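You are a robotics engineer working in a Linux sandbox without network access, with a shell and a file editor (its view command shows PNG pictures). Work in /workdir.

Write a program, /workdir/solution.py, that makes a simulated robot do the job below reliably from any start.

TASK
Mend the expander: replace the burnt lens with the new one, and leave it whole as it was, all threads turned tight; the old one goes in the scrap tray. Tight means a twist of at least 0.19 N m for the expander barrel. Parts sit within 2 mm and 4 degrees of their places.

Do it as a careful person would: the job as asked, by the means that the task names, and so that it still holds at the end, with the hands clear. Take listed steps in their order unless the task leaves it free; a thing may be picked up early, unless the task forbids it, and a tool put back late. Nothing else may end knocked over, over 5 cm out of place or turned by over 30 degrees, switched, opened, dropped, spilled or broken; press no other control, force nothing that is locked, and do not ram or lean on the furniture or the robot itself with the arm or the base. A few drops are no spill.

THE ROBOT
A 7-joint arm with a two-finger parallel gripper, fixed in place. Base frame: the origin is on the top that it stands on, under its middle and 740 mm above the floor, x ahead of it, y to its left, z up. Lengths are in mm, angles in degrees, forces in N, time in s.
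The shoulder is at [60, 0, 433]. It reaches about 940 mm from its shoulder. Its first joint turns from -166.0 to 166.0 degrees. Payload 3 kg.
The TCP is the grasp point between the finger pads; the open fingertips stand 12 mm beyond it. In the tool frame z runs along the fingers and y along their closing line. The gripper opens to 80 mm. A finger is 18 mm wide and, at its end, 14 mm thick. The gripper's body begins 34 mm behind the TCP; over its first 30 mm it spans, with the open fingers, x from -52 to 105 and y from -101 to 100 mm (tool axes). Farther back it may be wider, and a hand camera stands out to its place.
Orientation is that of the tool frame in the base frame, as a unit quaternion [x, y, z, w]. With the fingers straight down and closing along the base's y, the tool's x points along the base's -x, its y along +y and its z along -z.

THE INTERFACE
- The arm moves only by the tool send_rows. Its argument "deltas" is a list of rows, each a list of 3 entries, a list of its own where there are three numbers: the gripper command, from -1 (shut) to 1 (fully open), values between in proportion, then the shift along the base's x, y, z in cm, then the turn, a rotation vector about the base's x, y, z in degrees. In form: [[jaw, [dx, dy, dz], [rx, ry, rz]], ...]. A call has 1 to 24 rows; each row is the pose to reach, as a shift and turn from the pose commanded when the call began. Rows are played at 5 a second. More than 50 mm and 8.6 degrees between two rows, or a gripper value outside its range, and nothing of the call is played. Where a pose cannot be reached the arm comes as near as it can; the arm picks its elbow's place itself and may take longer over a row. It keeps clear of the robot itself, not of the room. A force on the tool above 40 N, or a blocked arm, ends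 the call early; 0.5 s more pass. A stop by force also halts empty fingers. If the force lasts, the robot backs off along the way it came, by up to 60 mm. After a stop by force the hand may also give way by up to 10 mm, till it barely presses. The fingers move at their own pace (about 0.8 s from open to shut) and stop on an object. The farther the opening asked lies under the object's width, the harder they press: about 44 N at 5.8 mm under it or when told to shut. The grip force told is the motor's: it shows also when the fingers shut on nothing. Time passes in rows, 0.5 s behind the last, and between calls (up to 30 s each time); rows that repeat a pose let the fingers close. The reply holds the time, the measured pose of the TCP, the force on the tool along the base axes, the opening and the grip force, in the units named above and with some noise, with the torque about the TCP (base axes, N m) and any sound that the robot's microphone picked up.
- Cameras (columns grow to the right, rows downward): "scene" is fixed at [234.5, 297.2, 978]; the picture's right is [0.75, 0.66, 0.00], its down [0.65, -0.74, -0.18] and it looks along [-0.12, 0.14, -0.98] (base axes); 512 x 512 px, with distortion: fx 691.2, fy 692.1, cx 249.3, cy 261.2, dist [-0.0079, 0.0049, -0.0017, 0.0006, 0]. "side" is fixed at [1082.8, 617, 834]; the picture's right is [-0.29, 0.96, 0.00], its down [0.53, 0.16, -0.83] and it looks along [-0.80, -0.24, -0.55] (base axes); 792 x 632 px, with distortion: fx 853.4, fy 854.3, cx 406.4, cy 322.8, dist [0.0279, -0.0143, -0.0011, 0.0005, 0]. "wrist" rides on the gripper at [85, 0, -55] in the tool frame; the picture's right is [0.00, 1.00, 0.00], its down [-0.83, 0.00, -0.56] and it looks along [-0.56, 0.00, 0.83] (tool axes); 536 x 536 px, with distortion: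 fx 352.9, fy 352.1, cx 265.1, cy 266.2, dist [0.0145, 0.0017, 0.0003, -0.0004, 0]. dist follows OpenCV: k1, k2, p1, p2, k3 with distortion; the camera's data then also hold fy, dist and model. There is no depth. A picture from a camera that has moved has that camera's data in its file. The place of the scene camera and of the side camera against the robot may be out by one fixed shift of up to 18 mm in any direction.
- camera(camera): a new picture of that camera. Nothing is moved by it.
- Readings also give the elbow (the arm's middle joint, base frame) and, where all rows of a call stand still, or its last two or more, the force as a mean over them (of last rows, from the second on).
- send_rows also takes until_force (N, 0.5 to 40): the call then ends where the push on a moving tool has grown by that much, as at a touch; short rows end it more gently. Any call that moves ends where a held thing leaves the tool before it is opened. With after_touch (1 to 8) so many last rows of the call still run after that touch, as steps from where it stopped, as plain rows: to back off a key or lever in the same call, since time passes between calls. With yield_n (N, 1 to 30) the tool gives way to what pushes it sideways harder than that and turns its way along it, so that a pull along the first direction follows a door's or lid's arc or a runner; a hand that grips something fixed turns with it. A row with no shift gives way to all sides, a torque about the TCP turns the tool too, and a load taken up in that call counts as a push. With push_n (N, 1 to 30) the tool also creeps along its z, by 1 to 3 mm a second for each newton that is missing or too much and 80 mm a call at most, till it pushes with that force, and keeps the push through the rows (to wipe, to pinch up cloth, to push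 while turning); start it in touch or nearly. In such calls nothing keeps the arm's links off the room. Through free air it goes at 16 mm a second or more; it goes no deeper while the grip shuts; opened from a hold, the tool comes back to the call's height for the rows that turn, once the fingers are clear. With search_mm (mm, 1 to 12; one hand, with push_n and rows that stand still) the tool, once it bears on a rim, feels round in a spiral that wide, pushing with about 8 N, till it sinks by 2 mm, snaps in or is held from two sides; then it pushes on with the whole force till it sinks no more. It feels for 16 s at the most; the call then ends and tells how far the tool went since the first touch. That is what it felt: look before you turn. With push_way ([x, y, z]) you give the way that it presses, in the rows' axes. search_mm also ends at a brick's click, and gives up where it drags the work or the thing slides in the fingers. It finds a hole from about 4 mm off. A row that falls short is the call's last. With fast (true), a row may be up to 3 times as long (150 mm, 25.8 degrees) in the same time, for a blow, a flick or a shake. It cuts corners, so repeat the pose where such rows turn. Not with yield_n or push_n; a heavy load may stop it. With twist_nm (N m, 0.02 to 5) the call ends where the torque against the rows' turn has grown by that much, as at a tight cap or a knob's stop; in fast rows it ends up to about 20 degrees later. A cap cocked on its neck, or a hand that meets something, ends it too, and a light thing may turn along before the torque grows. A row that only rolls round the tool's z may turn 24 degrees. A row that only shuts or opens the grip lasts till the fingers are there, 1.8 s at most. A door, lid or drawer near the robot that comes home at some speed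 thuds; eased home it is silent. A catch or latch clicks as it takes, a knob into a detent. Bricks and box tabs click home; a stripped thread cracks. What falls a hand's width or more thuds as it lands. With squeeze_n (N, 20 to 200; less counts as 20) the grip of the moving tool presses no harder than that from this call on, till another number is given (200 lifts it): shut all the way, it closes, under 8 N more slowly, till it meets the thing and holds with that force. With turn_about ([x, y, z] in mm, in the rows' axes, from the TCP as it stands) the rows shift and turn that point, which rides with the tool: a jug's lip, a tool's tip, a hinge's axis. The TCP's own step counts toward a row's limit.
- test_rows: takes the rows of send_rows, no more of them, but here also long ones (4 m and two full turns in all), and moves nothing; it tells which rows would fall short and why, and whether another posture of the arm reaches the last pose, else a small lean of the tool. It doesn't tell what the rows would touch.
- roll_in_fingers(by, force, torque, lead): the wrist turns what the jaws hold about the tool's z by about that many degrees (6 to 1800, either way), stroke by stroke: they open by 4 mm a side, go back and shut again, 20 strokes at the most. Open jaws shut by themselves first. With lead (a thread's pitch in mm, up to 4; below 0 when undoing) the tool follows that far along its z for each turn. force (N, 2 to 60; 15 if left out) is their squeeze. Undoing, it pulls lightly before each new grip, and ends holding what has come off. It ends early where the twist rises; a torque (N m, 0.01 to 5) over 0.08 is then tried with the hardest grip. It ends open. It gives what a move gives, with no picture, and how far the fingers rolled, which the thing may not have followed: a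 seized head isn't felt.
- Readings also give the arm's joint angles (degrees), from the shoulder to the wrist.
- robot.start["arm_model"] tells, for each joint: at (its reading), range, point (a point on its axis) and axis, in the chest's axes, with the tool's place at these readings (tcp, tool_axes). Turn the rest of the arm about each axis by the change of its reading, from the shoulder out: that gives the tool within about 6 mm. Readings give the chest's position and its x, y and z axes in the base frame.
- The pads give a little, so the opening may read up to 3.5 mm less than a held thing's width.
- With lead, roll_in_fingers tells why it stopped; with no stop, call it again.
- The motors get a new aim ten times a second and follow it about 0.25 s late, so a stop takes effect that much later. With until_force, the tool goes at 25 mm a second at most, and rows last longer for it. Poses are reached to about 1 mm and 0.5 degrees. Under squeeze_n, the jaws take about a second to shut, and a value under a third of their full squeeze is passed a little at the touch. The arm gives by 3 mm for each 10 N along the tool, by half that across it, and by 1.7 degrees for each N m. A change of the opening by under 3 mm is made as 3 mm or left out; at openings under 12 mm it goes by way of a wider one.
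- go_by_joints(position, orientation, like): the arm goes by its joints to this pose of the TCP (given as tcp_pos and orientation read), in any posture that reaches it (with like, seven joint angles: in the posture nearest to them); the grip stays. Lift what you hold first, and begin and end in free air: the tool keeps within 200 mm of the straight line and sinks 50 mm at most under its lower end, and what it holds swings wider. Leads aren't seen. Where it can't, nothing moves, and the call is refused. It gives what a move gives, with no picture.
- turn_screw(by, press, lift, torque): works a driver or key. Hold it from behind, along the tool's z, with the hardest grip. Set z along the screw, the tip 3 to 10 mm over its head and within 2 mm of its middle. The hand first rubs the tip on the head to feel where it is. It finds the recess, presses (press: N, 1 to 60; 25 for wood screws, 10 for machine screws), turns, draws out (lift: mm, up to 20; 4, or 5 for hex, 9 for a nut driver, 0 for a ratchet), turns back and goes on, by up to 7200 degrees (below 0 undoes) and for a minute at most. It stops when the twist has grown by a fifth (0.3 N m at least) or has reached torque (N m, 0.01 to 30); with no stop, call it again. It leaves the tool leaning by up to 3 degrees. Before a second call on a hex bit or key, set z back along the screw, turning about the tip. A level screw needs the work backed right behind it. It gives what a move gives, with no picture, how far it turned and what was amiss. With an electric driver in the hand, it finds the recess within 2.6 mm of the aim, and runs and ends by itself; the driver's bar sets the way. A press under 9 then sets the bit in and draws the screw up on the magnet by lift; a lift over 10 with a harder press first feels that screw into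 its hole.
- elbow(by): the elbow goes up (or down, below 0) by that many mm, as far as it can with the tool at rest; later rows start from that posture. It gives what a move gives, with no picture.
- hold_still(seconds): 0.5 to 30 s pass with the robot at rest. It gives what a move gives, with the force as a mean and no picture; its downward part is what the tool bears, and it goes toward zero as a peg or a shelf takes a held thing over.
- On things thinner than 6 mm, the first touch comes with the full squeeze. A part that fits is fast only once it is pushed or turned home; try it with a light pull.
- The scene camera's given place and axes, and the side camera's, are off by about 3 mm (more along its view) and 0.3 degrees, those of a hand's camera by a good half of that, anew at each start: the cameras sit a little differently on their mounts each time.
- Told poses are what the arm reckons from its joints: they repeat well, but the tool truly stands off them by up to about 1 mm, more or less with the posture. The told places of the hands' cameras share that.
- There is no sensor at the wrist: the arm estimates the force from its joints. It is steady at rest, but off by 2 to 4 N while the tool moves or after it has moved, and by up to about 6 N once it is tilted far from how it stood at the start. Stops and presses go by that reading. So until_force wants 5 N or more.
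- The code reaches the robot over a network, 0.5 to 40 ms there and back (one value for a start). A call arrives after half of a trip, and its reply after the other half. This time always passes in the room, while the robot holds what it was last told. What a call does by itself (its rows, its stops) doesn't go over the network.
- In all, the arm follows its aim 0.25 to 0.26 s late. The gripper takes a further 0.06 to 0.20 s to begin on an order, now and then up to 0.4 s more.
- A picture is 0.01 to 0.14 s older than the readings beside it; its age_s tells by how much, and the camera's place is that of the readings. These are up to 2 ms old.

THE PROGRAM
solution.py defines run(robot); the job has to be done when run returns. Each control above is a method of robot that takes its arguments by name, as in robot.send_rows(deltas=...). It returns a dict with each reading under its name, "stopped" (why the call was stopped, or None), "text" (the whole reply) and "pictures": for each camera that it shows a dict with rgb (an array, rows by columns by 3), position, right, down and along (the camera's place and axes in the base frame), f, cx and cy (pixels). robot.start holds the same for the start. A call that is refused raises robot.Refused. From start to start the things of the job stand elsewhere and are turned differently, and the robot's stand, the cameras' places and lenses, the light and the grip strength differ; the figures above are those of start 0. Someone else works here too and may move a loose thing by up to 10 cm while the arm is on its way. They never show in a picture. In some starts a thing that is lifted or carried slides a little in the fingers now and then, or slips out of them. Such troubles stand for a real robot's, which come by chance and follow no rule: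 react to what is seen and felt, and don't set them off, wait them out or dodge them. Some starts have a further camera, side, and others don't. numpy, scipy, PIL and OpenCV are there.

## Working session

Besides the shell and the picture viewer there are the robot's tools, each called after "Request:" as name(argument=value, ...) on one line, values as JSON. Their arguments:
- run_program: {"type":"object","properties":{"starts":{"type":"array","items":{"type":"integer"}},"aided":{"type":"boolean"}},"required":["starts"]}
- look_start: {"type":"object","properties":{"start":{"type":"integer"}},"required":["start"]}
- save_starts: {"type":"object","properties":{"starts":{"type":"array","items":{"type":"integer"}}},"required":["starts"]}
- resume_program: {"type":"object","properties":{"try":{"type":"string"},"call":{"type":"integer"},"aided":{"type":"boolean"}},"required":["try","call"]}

Start 0 reads:
time_s: 0.0
tcp_pos: [345.5, 230.4, 391.1]
orientation: [0.0, 1.0, 0.0, 0.0]
contact_force: [0.0, 0.0, 0.0]
wrist_torque: [0.0, 0.0, 0.0]
width: 80.0
finger_force: 0.0
joint angles: [38.4, -29.5, 0.5, 154.1, 0.3, 55.4, 38.7]
elbow: [-6.0, -52.1, 749.0]
chest position: [0.1, 0.0, 433.1]
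chest axes: [[1.0, 0.0002, 0.0], [-0.0002, 1.0, 0.0], [0.0, 0.0, 1.0]]
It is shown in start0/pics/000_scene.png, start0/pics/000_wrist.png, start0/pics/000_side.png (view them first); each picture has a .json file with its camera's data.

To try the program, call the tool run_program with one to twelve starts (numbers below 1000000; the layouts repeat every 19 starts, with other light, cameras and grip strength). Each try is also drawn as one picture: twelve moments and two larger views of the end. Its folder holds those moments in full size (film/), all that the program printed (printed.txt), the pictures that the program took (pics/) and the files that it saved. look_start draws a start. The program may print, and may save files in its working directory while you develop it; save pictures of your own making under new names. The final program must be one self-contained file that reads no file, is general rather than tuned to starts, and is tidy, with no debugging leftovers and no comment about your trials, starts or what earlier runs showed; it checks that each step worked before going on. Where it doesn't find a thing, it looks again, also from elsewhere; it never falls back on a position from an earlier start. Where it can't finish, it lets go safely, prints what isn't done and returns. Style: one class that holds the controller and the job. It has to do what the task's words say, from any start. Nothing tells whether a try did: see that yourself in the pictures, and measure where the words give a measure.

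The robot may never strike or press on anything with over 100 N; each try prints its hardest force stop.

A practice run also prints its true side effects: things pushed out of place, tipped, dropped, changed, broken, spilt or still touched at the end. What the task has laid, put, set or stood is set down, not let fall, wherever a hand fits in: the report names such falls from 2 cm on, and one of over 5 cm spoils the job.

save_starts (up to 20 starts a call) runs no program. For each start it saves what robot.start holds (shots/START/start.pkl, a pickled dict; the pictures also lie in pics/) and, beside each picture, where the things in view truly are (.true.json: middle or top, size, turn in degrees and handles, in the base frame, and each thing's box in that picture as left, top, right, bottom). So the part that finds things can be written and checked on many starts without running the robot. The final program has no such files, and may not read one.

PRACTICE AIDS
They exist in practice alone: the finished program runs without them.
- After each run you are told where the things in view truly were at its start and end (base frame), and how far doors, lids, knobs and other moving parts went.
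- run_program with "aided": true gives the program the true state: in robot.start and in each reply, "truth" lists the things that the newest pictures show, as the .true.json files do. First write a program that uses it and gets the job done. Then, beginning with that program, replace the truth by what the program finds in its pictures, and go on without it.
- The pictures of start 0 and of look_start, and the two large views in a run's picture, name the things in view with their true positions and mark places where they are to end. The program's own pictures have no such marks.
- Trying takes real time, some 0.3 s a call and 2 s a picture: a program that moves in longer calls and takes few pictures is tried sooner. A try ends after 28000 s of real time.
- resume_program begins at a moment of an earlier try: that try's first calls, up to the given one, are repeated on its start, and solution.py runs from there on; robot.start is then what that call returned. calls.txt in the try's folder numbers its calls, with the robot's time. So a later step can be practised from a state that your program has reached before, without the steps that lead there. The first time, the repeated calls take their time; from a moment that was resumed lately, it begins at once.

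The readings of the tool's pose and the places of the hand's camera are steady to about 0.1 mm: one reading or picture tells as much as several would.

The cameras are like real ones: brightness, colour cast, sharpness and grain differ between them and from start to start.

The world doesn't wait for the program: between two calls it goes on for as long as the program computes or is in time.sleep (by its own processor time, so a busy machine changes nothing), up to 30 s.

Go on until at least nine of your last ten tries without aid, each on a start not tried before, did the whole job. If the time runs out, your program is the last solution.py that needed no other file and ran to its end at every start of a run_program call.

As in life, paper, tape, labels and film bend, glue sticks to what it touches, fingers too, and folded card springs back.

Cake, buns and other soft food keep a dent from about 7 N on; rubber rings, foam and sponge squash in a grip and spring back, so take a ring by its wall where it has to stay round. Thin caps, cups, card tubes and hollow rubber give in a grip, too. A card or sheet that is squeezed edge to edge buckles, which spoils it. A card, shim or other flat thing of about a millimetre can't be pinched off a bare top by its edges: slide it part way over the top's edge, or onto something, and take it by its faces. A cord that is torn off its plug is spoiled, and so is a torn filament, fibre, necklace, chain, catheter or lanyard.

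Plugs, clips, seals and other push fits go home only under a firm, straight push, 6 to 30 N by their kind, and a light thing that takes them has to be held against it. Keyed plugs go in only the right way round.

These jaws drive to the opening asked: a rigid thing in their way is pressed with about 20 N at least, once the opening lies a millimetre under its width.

```bash
cd /workdir; ls -laR . | head -60; for f in start0/pics/*.json; do echo $f; cat $f; echo; done; nproc; free -g; python3 -c "import cv2, scipy, numpy; print(cv2.__version__, scipy.__version__, numpy.__version__)"; python3 --version
```

```text
.:
total 16
drwxr-xr-x  4 agent agent 4096 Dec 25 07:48 .
drwxr-xr-x 22 root  root  4096 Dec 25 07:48 ..
drwxr-xr-x  2 agent agent 4096 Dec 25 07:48 pics
drwxr-xr-x  3 agent agent 4096 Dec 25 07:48 start0

./pics:
total 8
drwxr-xr-x 2 agent agent 4096 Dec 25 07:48 .
drwxr-xr-x 4 agent agent 4096 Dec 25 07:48 ..

./start0:
total 12
drwxr-xr-x 3 agent agent 4096 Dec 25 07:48 .
drwxr-xr-x 4 agent agent 4096 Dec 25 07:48 ..
drwxr-xr-x 2 agent agent 4096 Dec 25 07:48 pics

./start0/pics:
total 1384
drwxr-xr-x 2 agent agent   4096 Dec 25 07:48 .
drwxr-xr-x 3 agent agent   4096 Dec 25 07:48 ..
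-rw-r--r-- 1 agent agent    273 Jan  1  1970 000_scene.json
-rw-r--r-- 1 agent agent 402767 Jan  1  1970 000_scene.png
-rw-r--r-- 1 agent agent    274 Jan  1  1970 000_side.json
-rw-r--r-- 1 agent agent 630262 Jan  1  1970 000_side.png
-rw-r--r-- 1 agent agent    269 Jan  1  1970 000_wrist.json
-rw-r--r-- 1 agent agent 358617 Jan  1  1970 000_wrist.png
start0/pics/000_scene.json
{"position": [234.5, 297.2, 978.0], "right": [0.7526, 0.6585, 0.0], "down": [0.6471, -0.7396, -0.1849], "along": [-0.1218, 0.1392, -0.9827], "f": 691.2, "cx": 249.3, "cy": 261.2, "fy": 692.1, "dist": [-0.0079, 0.0049, -0.0017, 0.0006, 0], "model": "radial", "age_s": 0.092}
start0/pics/000_side.json
{"position": [1082.8, 617.0, 834.0], "right": [-0.2856, 0.9584, 0.0], "down": [0.5284, 0.1575, -0.8342], "along": [-0.7995, -0.2382, -0.5514], "f": 853.4, "cx": 406.4, "cy": 322.8, "fy": 854.3, "dist": [0.0279, -0.0143, -0.0011, 0.0005, 0], "model": "radial", "age_s": 0.06}
start0/pics/000_wrist.json
{"position": [260.5, 231.3, 446.6], "right": [-0.0, 1.0, -0.0005], "down": [0.8276, 0.0003, 0.5613], "along": [0.5613, -0.0003, -0.8276], "f": 352.9, "cx": 265.1, "cy": 266.2, "fy": 352.1, "dist": [0.0145, 0.0017, 0.0003, -0.0004, 0], "model": "radial", "age_s": 0.029}
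2
               total        used        free      shared  buff/cache   available
Mem:               3           0           3           0           0           3
Swap:              0           0           0
4.12.0 1.16.1 2.3.5
Python 3.13.15
```

View /workdir/start0/pics/000_scene.png

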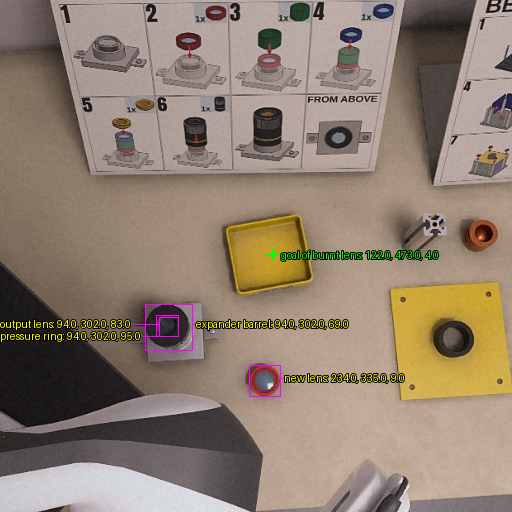

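View /workdir/start0/pics/000_wrist.png

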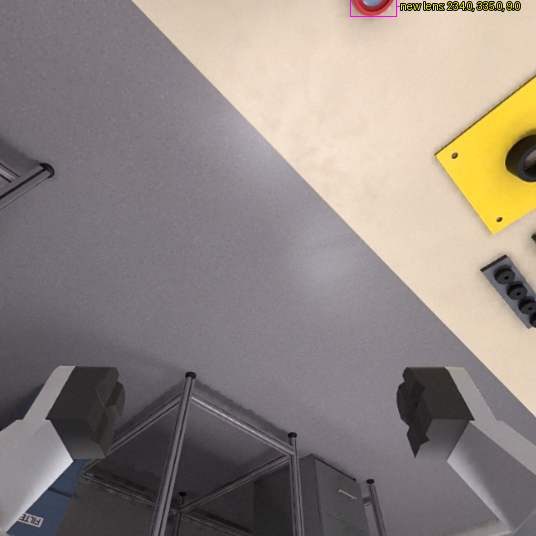

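View /workdir/start0/pics/000_side.png

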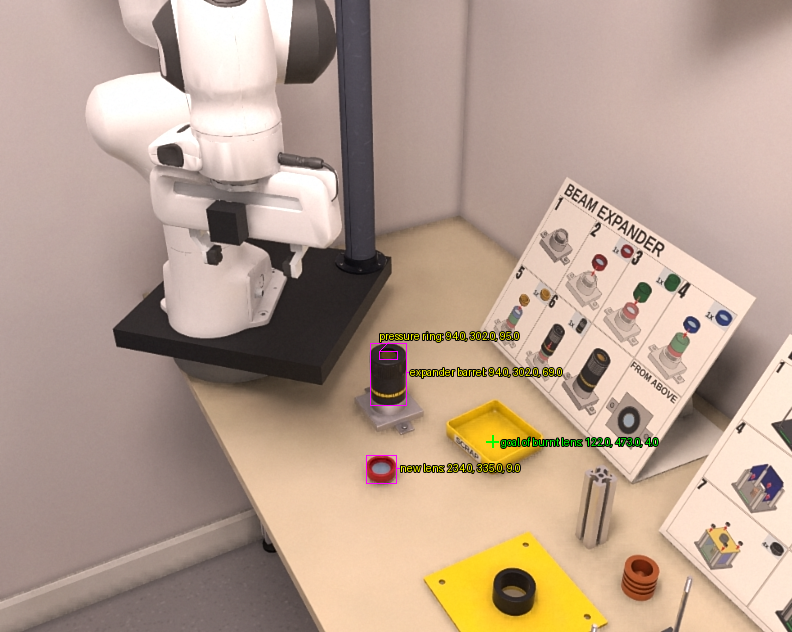

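```bash
cd /workdir; mkdir -p w; python3 -c "
import cv2
a=cv2.imread('start0/pics/000_scene.png'); cv2.imwrite('w/a.png',cv2.resize(a[0:185,50:410],None,fx=4,fy=4,interpolation=cv2.INTER_CUBIC))
a=cv2.imread('start0/pics/000_side.png'); cv2.imwrite('w/b.png',cv2.resize(a[170:500,340:770],None,fx=3.3,fy=3.3,interpolation=cv2.INTER_CUBIC))
"
```

```text
(no output)
```

View /workdir/w/a.png

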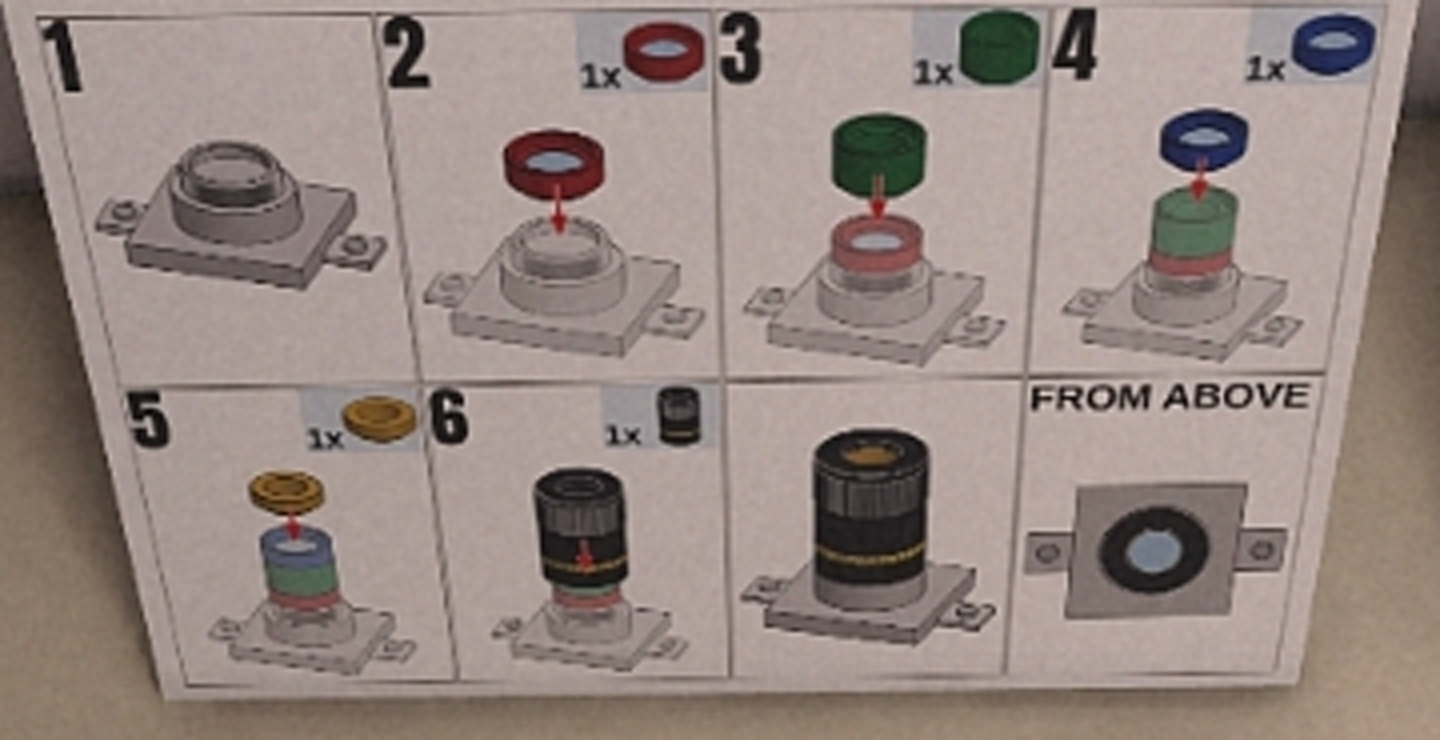

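View /workdir/w/b.png

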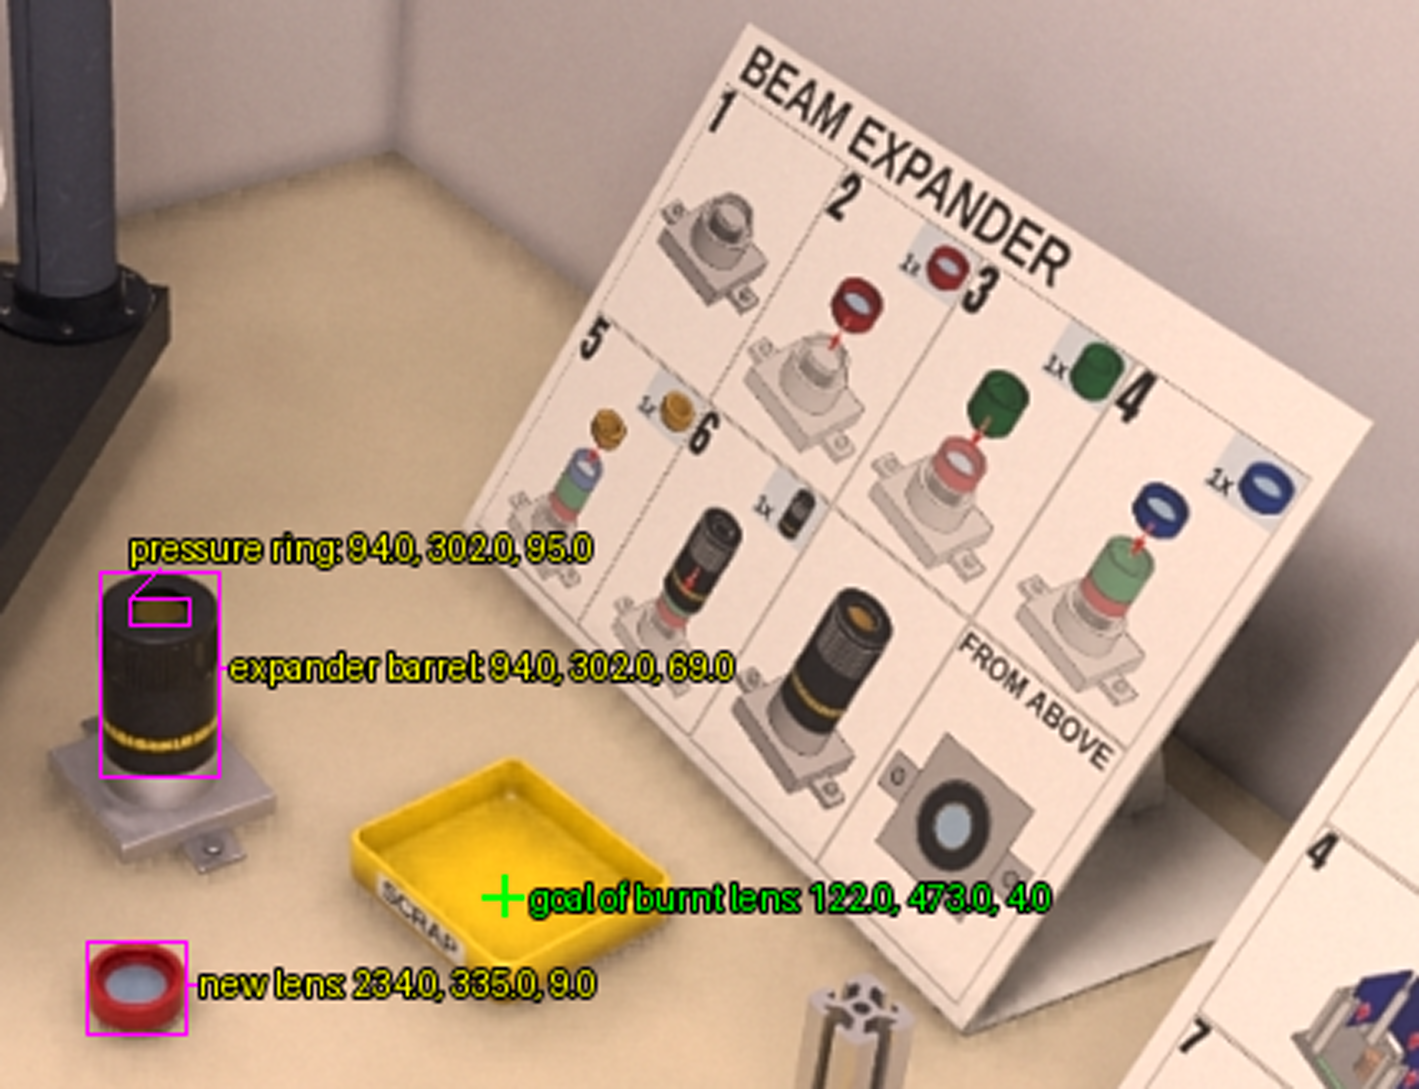

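Request:
save_starts(starts=[0,1,2,3,4,5,6,7,8,9,10,11,12,13,14,15,16,17,18,19])

```text
shots/0: start.pkl, pics/000_scene.true.json, pics/000_wrist.true.json, pics/000_side.true.json
shots/1: start.pkl, pics/000_scene.true.json, pics/000_wrist.true.json, pics/000_side.true.json
shots/2: start.pkl, pics/000_scene.true.json, pics/000_wrist.true.json, pics/000_side.true.json
shots/3: start.pkl, pics/000_scene.true.json, pics/000_wrist.true.json, pics/000_side.true.json
shots/4: start.pkl, pics/000_scene.true.json, pics/000_wrist.true.json, pics/000_side.true.json
shots/5: start.pkl, pics/000_scene.true.json, pics/000_wrist.true.json, pics/000_side.true.json
shots/6: start.pkl, pics/000_scene.true.json, pics/000_wrist.true.json, pics/000_side.true.json
shots/7: start.pkl, pics/000_scene.true.json, pics/000_wrist.true.json, pics/000_side.true.json
shots/8: start.pkl, pics/000_scene.true.json, pics/000_wrist.true.json, pics/000_side.true.json
shots/9: start.pkl, pics/000_scene.true.json, pics/000_wrist.true.json, pics/000_side.true.json
shots/10: start.pkl, pics/000_scene.true.json, pics/000_wrist.true.json, pics/000_side.true.json
shots/11: start.pkl, pics/000_scene.true.json, pics/000_wrist.true.json, pics/000_side.true.json
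shots/12: start.pkl, pics/000_scene.true.json, pics/000_wrist.true.json, pics/000_side.true.json
shots/13: start.pkl, pics/000_scene.true.json, pics/000_wrist.true.json, pics/000_side.true.json
shots/14: start.pkl, pics/000_scene.true.json, pics/000_wrist.true.json, pics/000_side.true.json
shots/15: start.pkl, pics/000_scene.true.json, pics/000_wrist.true.json, pics/000_side.true.json
shots/16: start.pkl, pics/000_scene.true.json, pics/000_wrist.true.json, pics/000_side.true.json
shots/17: start.pkl, pics/000_scene.true.json, pics/000_wrist.true.json, pics/000_side.true.json
shots/18: start.pkl, pics/000_scene.true.json, pics/000_wrist.true.json, pics/000_side.true.json
shots/19: start.pkl, pics/000_scene.true.json, pics/000_wrist.true.json, pics/000_side.true.json
```

```bash
cd /workdir; ls shots/0 shots/0/pics; for f in shots/0/pics/*.true.json; do echo $f; cat $f; echo; done; python3 -c "
import pickle
d=pickle.load(open('shots/0/start.pkl','rb'))
for k,v in d.items():
    if k=='pictures':
        for c,p in v.items(): print(c,{a:(b if a!='rgb' else b.shape) for a,b in p.items()})
    else: print(k,v)
"
```

```text
shots/0:
pics
start.pkl

shots/0/pics:
000_scene.json
000_scene.png
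000_scene.true.json
000_side.json
000_side.png
000_side.true.json
000_wrist.json
000_wrist.png
000_wrist.true.json
shots/0/pics/000_scene.true.json
{"time_s": 0.0, "things": [{"name": "new lens", "centre": [234.0, 335.0, 9.0], "size": [42.0, 42.0, 18.0], "yaw": 35.0, "tilt": 0, "foot_top_z": [0.0, 18.0], "box": [249, 365, 280, 396]}, {"name": "output lens", "centre": [94.0, 302.0, 83.0], "size": [42.0, 42.0, 18.0], "yaw": 45.0, "tilt": 0, "foot_top_z": [74.0, 92.0], "box": [159, 317, 178, 336]}, {"name": "pressure ring", "centre": [94.0, 302.0, 95.0], "size": [42.0, 42.0, 15.0], "yaw": 45.0, "tilt": 0, "foot_top_z": [87.0, 102.0], "box": [156, 315, 178, 336]}, {"name": "expander barrel", "centre": [94.0, 302.0, 69.0], "size": [54.0, 54.0, 77.0], "yaw": 45.0, "tilt": 0, "foot_top_z": [30.0, 108.0], "box": [145, 304, 192, 350]}, {"name": "exp scrap", "top": [122.0, 473.0, 4.0], "size": [104.0, 94.0], "yaw": 52.0}]}
shots/0/pics/000_side.true.json
{"time_s": 0.0, "things": [{"name": "new lens", "centre": [234.0, 335.0, 9.0], "size": [42.0, 42.0, 18.0], "yaw": 35.0, "tilt": 0, "foot_top_z": [0.0, 18.0], "box": [366, 455, 396, 483]}, {"name": "output lens", "centre": [94.0, 302.0, 83.0], "size": [42.0, 42.0, 18.0], "yaw": 45.0, "tilt": 0, "foot_top_z": [74.0, 92.0]}, {"name": "pressure ring", "centre": [94.0, 302.0, 95.0], "size": [42.0, 42.0, 15.0], "yaw": 45.0, "tilt": 0, "foot_top_z": [87.0, 102.0], "box": [379, 351, 397, 359]}, {"name": "expander barrel", "centre": [94.0, 302.0, 69.0], "size": [54.0, 54.0, 77.0], "yaw": 45.0, "tilt": 0, "foot_top_z": [30.0, 108.0], "box": [370, 343, 406, 405]}, {"name": "exp scrap", "top": [122.0, 473.0, 4.0], "size": [104.0, 94.0], "yaw": 52.0}]}
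shots/0/pics/000_wrist.true.json
{"time_s": 0.0, "things": [{"name": "new lens", "centre": [234.0, 335.0, 9.0], "size": [42.0, 42.0, 18.0], "yaw": 35.0, "tilt": 0, "foot_top_z": [0.0, 18.0], "box": [350, -7, 396, 16]}, {"name": "output lens", "centre": [94.0, 302.0, 83.0], "size": [42.0, 42.0, 18.0], "yaw": 45.0, "tilt": 0, "foot_top_z": [74.0, 92.0]}, {"name": "pressure ring", "centre": [94.0, 302.0, 95.0], "size": [42.0, 42.0, 15.0], "yaw": 45.0, "tilt": 0, "foot_top_z": [87.0, 102.0]}, {"name": "expander barrel", "centre": [94.0, 302.0, 69.0], "size": [54.0, 54.0, 77.0], "yaw": 45.0, "tilt": 0, "foot_top_z": [30.0, 108.0]}, {"name": "exp scrap", "top": [122.0, 473.0, 4.0], "size": [104.0, 94.0], "yaw": 52.0}]}
stopped None
text time_s: 0.0
tcp_pos: [345.5, 230.4, 391.1]
orientation: [0.0, 1.0, 0.0, 0.0]
contact_force: [0.0, 0.0, 0.0]
wrist_torque: [0.0, 0.0, 0.0]
width: 80.0
finger_force: 0.0
joint angles: [38.4, -29.5, 0.5, 154.1, 0.3, 55.4, 38.7]
elbow: [-6.0, -52.1, 749.0]
chest position: [0.1, 0.0, 433.1]
chest axes: [[1.0, 0.0002, 0.0], [-0.0002, 1.0, 0.0], [0.0, 0.0, 1.0]]
time_s 0.0
tcp_pos [345.5, 230.4, 391.1]
orientation [0.0, 1.0, 0.0, 0.0]
contact_force [0.0, 0.0, 0.0]
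wrist_torque [0.0, 0.0, 0.0]
width 80.0
finger_force 0.0
joint angles [38.4, -29.5, 0.5, 154.1, 0.3, 55.4, 38.7]
elbow [-6.0, -52.1, 749.0]
chest position [0.1, 0.0, 433.1]
chest axes [[1.0, 0.0002, 0.0], [-0.0002, 1.0, 0.0], [0.0, 0.0, 1.0]]
scene {'position': array([234.5, 297.2, 978. ]), 'right': array([0.7526, 0.6585, 0.    ]), 'down': array([ 0.6471, -0.7396, -0.1849]), 'along': array([-0.1218,  0.1392, -0.9827]), 'f': 691.2, 'cx': 249.3, 'cy': 261.2, 'fy': 692.1, 'dist': array([-0.0079,  0.0049, -0.0017,  0.0006,  0.    ]), 'model': 'radial', 'age_s': 0.092, 'rgb': (512, 512, 3)}
wrist {'position': array([260.5, 231.3, 446.6]), 'right': array([-0.e+00,  1.e+00, -5.e-04]), 'down': array([8.276e-01, 3.000e-04, 5.613e-01]), 'along': array([ 5.613e-01, -3.000e-04, -8.276e-01]), 'f': 352.9, 'cx': 265.1, 'cy': 266.2, 'fy': 352.1, 'dist': array([ 0.0145,  0.0017,  0.0003, -0.0004,  0.    ]), 'model': 'radial', 'age_s': 0.029, 'rgb': (536, 536, 3)}
side {'position': array([1082.8,  617. ,  834. ]), 'right': array([-0.2856,  0.9584,  0.    ]), 'down': array([ 0.5284,  0.1575, -0.8342]), 'along': array([-0.7995, -0.2382, -0.5514]), 'f': 853.4, 'cx': 406.4, 'cy': 322.8, 'fy': 854.3, 'dist': array([ 0.0279, -0.0143, -0.0011,  0.0005,  0.    ]), 'model': 'radial', 'age_s': 0.06, 'rgb': (632, 792, 3)}
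arm_model {'at': [38.42, -29.49, 0.47, 154.15, 0.3, 55.36, 38.66], 'range': [[-164.0, 164.0], [-99.0, 99.0], [-164.0, 164.0], [6.0, 174.0], [-164.0, 164.0], [-33.0, 179.0], [-209.0, 119.0]], 'point': [[60.0, 0.0, 0.0], [60.0, 0.0, 0.0], [-61.9, -96.7, 275.1], [-6.0, -51.5, 315.7], [277.0, 175.5, 165.2], [277.0, 175.5, 165.2], [345.6, 230.4, 58.1]], 'axis': [[0.0, 0.0, 1.0], [-0.6214, 0.7835, 0.0], [-0.3856, -0.3059, 0.8705], [-0.627, 0.779, -0.004], [0.6422, 0.5139, -0.5687], [-0.6247, 0.7809, 0.0003], [-0.0005, -0.0001, -1.0]], 'slides': [False, False, False, False, False, False, False], 'tcp': [345.6, 230.4, -41.9], 'tool_axes': [[-1.0, 0.0, 0.0005], [0.0, 1.0, -0.0001], [-0.0005, -0.0001, -1.0]]}
```

```bash
cd /workdir; cat > w/mont.py <<'E'
import pickle,cv2,numpy as np,json
for cam,sz in (('scene',(400,400)),('side',(400,320)),('wrist',(400,400))):
    ims=[]
    for s in range(20):
        d=pickle.load(open(f'shots/{s}/start.pkl','rb'))
        if cam in d['pictures']:
            im=cv2.resize(d['pictures'][cam]['rgb'][:,:,::-1],sz,interpolation=cv2.INTER_AREA)
        else: im=np.zeros((sz[1],sz[0],3),np.uint8)
        cv2.putText(im,str(s),(5,25),0,0.9,(0,255,0),2)
        ims.append(im)
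    cv2.imwrite(f'w/m_{cam}.png',np.vstack([np.hstack(ims[i*5:i*5+5]) for i in range(4)]))
for s in range(20):
    d=pickle.load(open(f'shots/{s}/start.pkl','rb'))
    print(s,d['tcp_pos'],d['orientation'],[(c,p['rgb'].shape[:2],p['position'],p['f']) for c,p in d['pictures'].items()])
    seen={}
    for c in d['pictures']:
        t=json.load(open(f'shots/{s}/pics/000_{c}.true.json'))
        print('   ',c,str(t)[:0])
E
python3 w/mont.py
```

```text
0 [345.5, 230.4, 391.1] [0.0, 1.0, 0.0, 0.0] [('scene', (512, 512), array([234.5, 297.2, 978. ]), 691.2), ('wrist', (536, 536), array([260.5, 231.3, 446.6]), 352.9), ('side', (632, 792), array([1082.8,  617. ,  834. ]), 853.4)]
    scene 
    wrist 
    side 
1 [76.3, -479.8, 309.0] [-0.002, 1.0, 0.0, 0.0] [('scene', (512, 512), array([-220.7, -132.8,  946.9]), 499.7), ('wrist', (536, 536), array([  -9.2, -479.4,  364.1]), 352.9), ('side', (632, 792), array([  306.5, -1239.5,   789.4]), 853.4)]
    scene 
    wrist 
    side 
2 [473.0, -19.8, 330.4] [0.001, 1.0, 0.0, -0.001] [('scene', (512, 512), array([ 399.8, -320. ,  960.3]), 691.2), ('wrist', (536, 536), array([388.8, -19.9, 385.9]), 352.9), ('side', (632, 792), array([676.9, 326.1, 850.4]), 848.1)]
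    scene 
    wrist 
    side 
3 [235.6, 393.9, 289.3] [0.002, 1.0, 0.0, 0.0] [('scene', (512, 512), array([407.2, -33.6, 967.7]), 498.3), ('wrist', (536, 536), array([149.8, 394. , 344.7]), 352.9), ('side', (632, 792), array([ 982.5, -267. , 1055.5]), 853.4)]
    scene 
    wrist 
    side 
4 [109.5, -414.9, 389.8] [-0.001, 1.0, -0.001, 0.0] [('scene', (512, 512), array([-188.9, -192.9,  924.2]), 647.5), ('wrist', (536, 536), array([  25.1, -415.5,  445.3]), 352.9), ('side', (632, 792), array([-299.9, -823.9,  667. ]), 853.4)]
    scene 
    wrist 
    side 
5 [162.2, 464.6, 348.2] [0.0, 1.0, 0.0, 0.0] [('scene', (512, 512), array([352.9,  46.9, 952.5]), 556.0), ('wrist', (536, 536), array([ 77.6, 464.6, 403.1]), 352.9), ('side', (632, 792), array([1113.5,  599.5,  754.5]), 853.4)]
    scene 
    wrist 
    side 
6 [383.1, -298.4, 303.2] [0.0, 1.0, 0.0, 0.0] [('scene', (512, 512), array([-101. , -153.9,  915.1]), 595.1), ('wrist', (536, 536), array([ 298.5, -298.8,  358.6]), 352.9), ('side', (632, 792), array([-169. , -864.9,  716.7]), 784.0)]
    scene 
    wrist 
    side 
7 [464.1, 140.9, 283.1] [0.001, 1.0, 0.0, 0.0] [('scene', (512, 512), array([ 299.6, -161.4,  953.4]), 614.1), ('wrist', (536, 536), array([379.3, 141.4, 338.4]), 352.9), ('side', (632, 792), array([1046.1, -476.4,  912. ]), 853.4)]
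    scene 
    wrist 
    side 
8 [176.5, 484.1, 288.5] [0.0, 1.0, 0.0, 0.0] [('scene', (512, 512), array([306.8,  79.2, 928.3]), 654.3), ('wrist', (536, 536), array([ 92.2, 483.8, 343.8]), 352.9), ('side', (632, 792), array([ 776.9,  547.6, 1100.2]), 853.4)]
    scene 
    wrist 
    side 
9 [372.7, 358.3, 349.4] [0.0, 1.0, 0.001, 0.0] [('scene', (512, 512), array([-83.5, 114.5, 949.4]), 646.4), ('wrist', (536, 536), array([287. , 358.3, 404.5]), 352.9), ('side', (632, 792), array([926.2, 310.2, 458.3]), 853.4)]
    scene 
    wrist 
    side 
10 [418.8, -179.1, 316.7] [0.001, 1.0, 0.0, 0.0] [('scene', (512, 512), array([409.9,  52.8, 979.9]), 504.9), ('wrist', (536, 536), array([ 333.5, -178.3,  371.8]), 352.9), ('side', (632, 792), array([ 845.4, -581.9,  405.9]), 853.4)]
    scene 
    wrist 
    side 
11 [124.6, -490.1, 307.4] [0.0, 1.0, 0.0, 0.0] [('scene', (512, 512), array([-139.6, -306.1,  943.8]), 609.4), ('wrist', (536, 536), array([  40.1, -489.5,  362.8]), 352.9), ('side', (632, 792), array([-580. , -962.6,  886.8]), 853.4)]
    scene 
    wrist 
    side 
12 [249.5, 416.0, 317.7] [0.0, 1.0, 0.0, 0.0] [('scene', (512, 512), array([179.8, 685.2, 901.8]), 589.3), ('wrist', (536, 536), array([165. , 416.4, 373.3]), 352.9), ('side', (632, 792), array([545.7, -53.9, 621.9]), 853.4)]
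    scene 
    wrist 
    side 
13 [471.4, 77.1, 377.3] [0.0, 1.0, 0.0, 0.0] [('scene', (512, 512), array([ 281.8, -249.4,  929.3]), 691.2), ('wrist', (536, 536), array([386.3,  77.7, 432.6]), 352.9), ('side', (632, 792), array([ 883.3, -287.6,  734.5]), 851.3)]
    scene 
    wrist 
    side 
14 [-124.9, -484.9, 358.6] [0.0, 1.0, 0.0, 0.0] [('scene', (512, 512), array([ 247.7, -207.1,  917.4]), 523.9), ('wrist', (536, 536), array([-209.5, -484.4,  414.2]), 352.9), ('side', (632, 792), array([ -29. , -875.7,  777.8]), 792.1)]
    scene 
    wrist 
    side 
15 [210.6, 317.1, 390.9] [-0.001, 1.0, 0.0, 0.0] [('scene', (512, 512), array([551.7, 283.3, 945.3]), 554.3), ('wrist', (536, 536), array([124.9, 317.6, 446.2]), 352.9), ('side', (632, 792), array([1197.6,  348. ,  909.6]), 853.4)]
    scene 
    wrist 
    side 
16 [311.9, -432.5, 360.9] [0.0, 1.0, 0.0, 0.0] [('scene', (512, 512), array([-203.9, -343.1,  917.4]), 506.4), ('wrist', (536, 536), array([ 227.4, -432.6,  416.4]), 352.9), ('side', (632, 792), array([ -22.3, -964.1,  598.1]), 735.3)]
    scene 
    wrist 
    side 
17 [107.8, -378.3, 351.0] [0.0, 1.0, 0.0, 0.0] [('scene', (512, 512), array([ -46.7, -269.1,  959.2]), 600.6), ('wrist', (536, 536), array([  21.9, -377.7,  406.5]), 352.9), ('side', (632, 792), array([ -416.3, -1030. ,   882.4]), 853.4)]
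    scene 
    wrist 
    side 
18 [392.4, 116.1, 378.1] [0.004, 1.0, 0.0, 0.003] [('scene', (512, 512), array([ 215.4, -225.4,  955.5]), 571.3), ('wrist', (536, 536), array([307.4, 117.2, 433.1]), 352.9), ('side', (632, 792), array([1185.8,  -89. ,  942.1]), 853.4)]
    scene 
    wrist 
    side 
19 [356.9, 224.5, 379.7] [0.0, 1.0, 0.001, 0.0] [('scene', (512, 512), array([396.4, 374.9, 942.6]), 691.2), ('wrist', (536, 536), array([271.6, 224.8, 434.7]), 352.9), ('side', (632, 792), array([1138.2,  400.2,  802.4]), 853.4)]
    scene 
    wrist 
    side 
```

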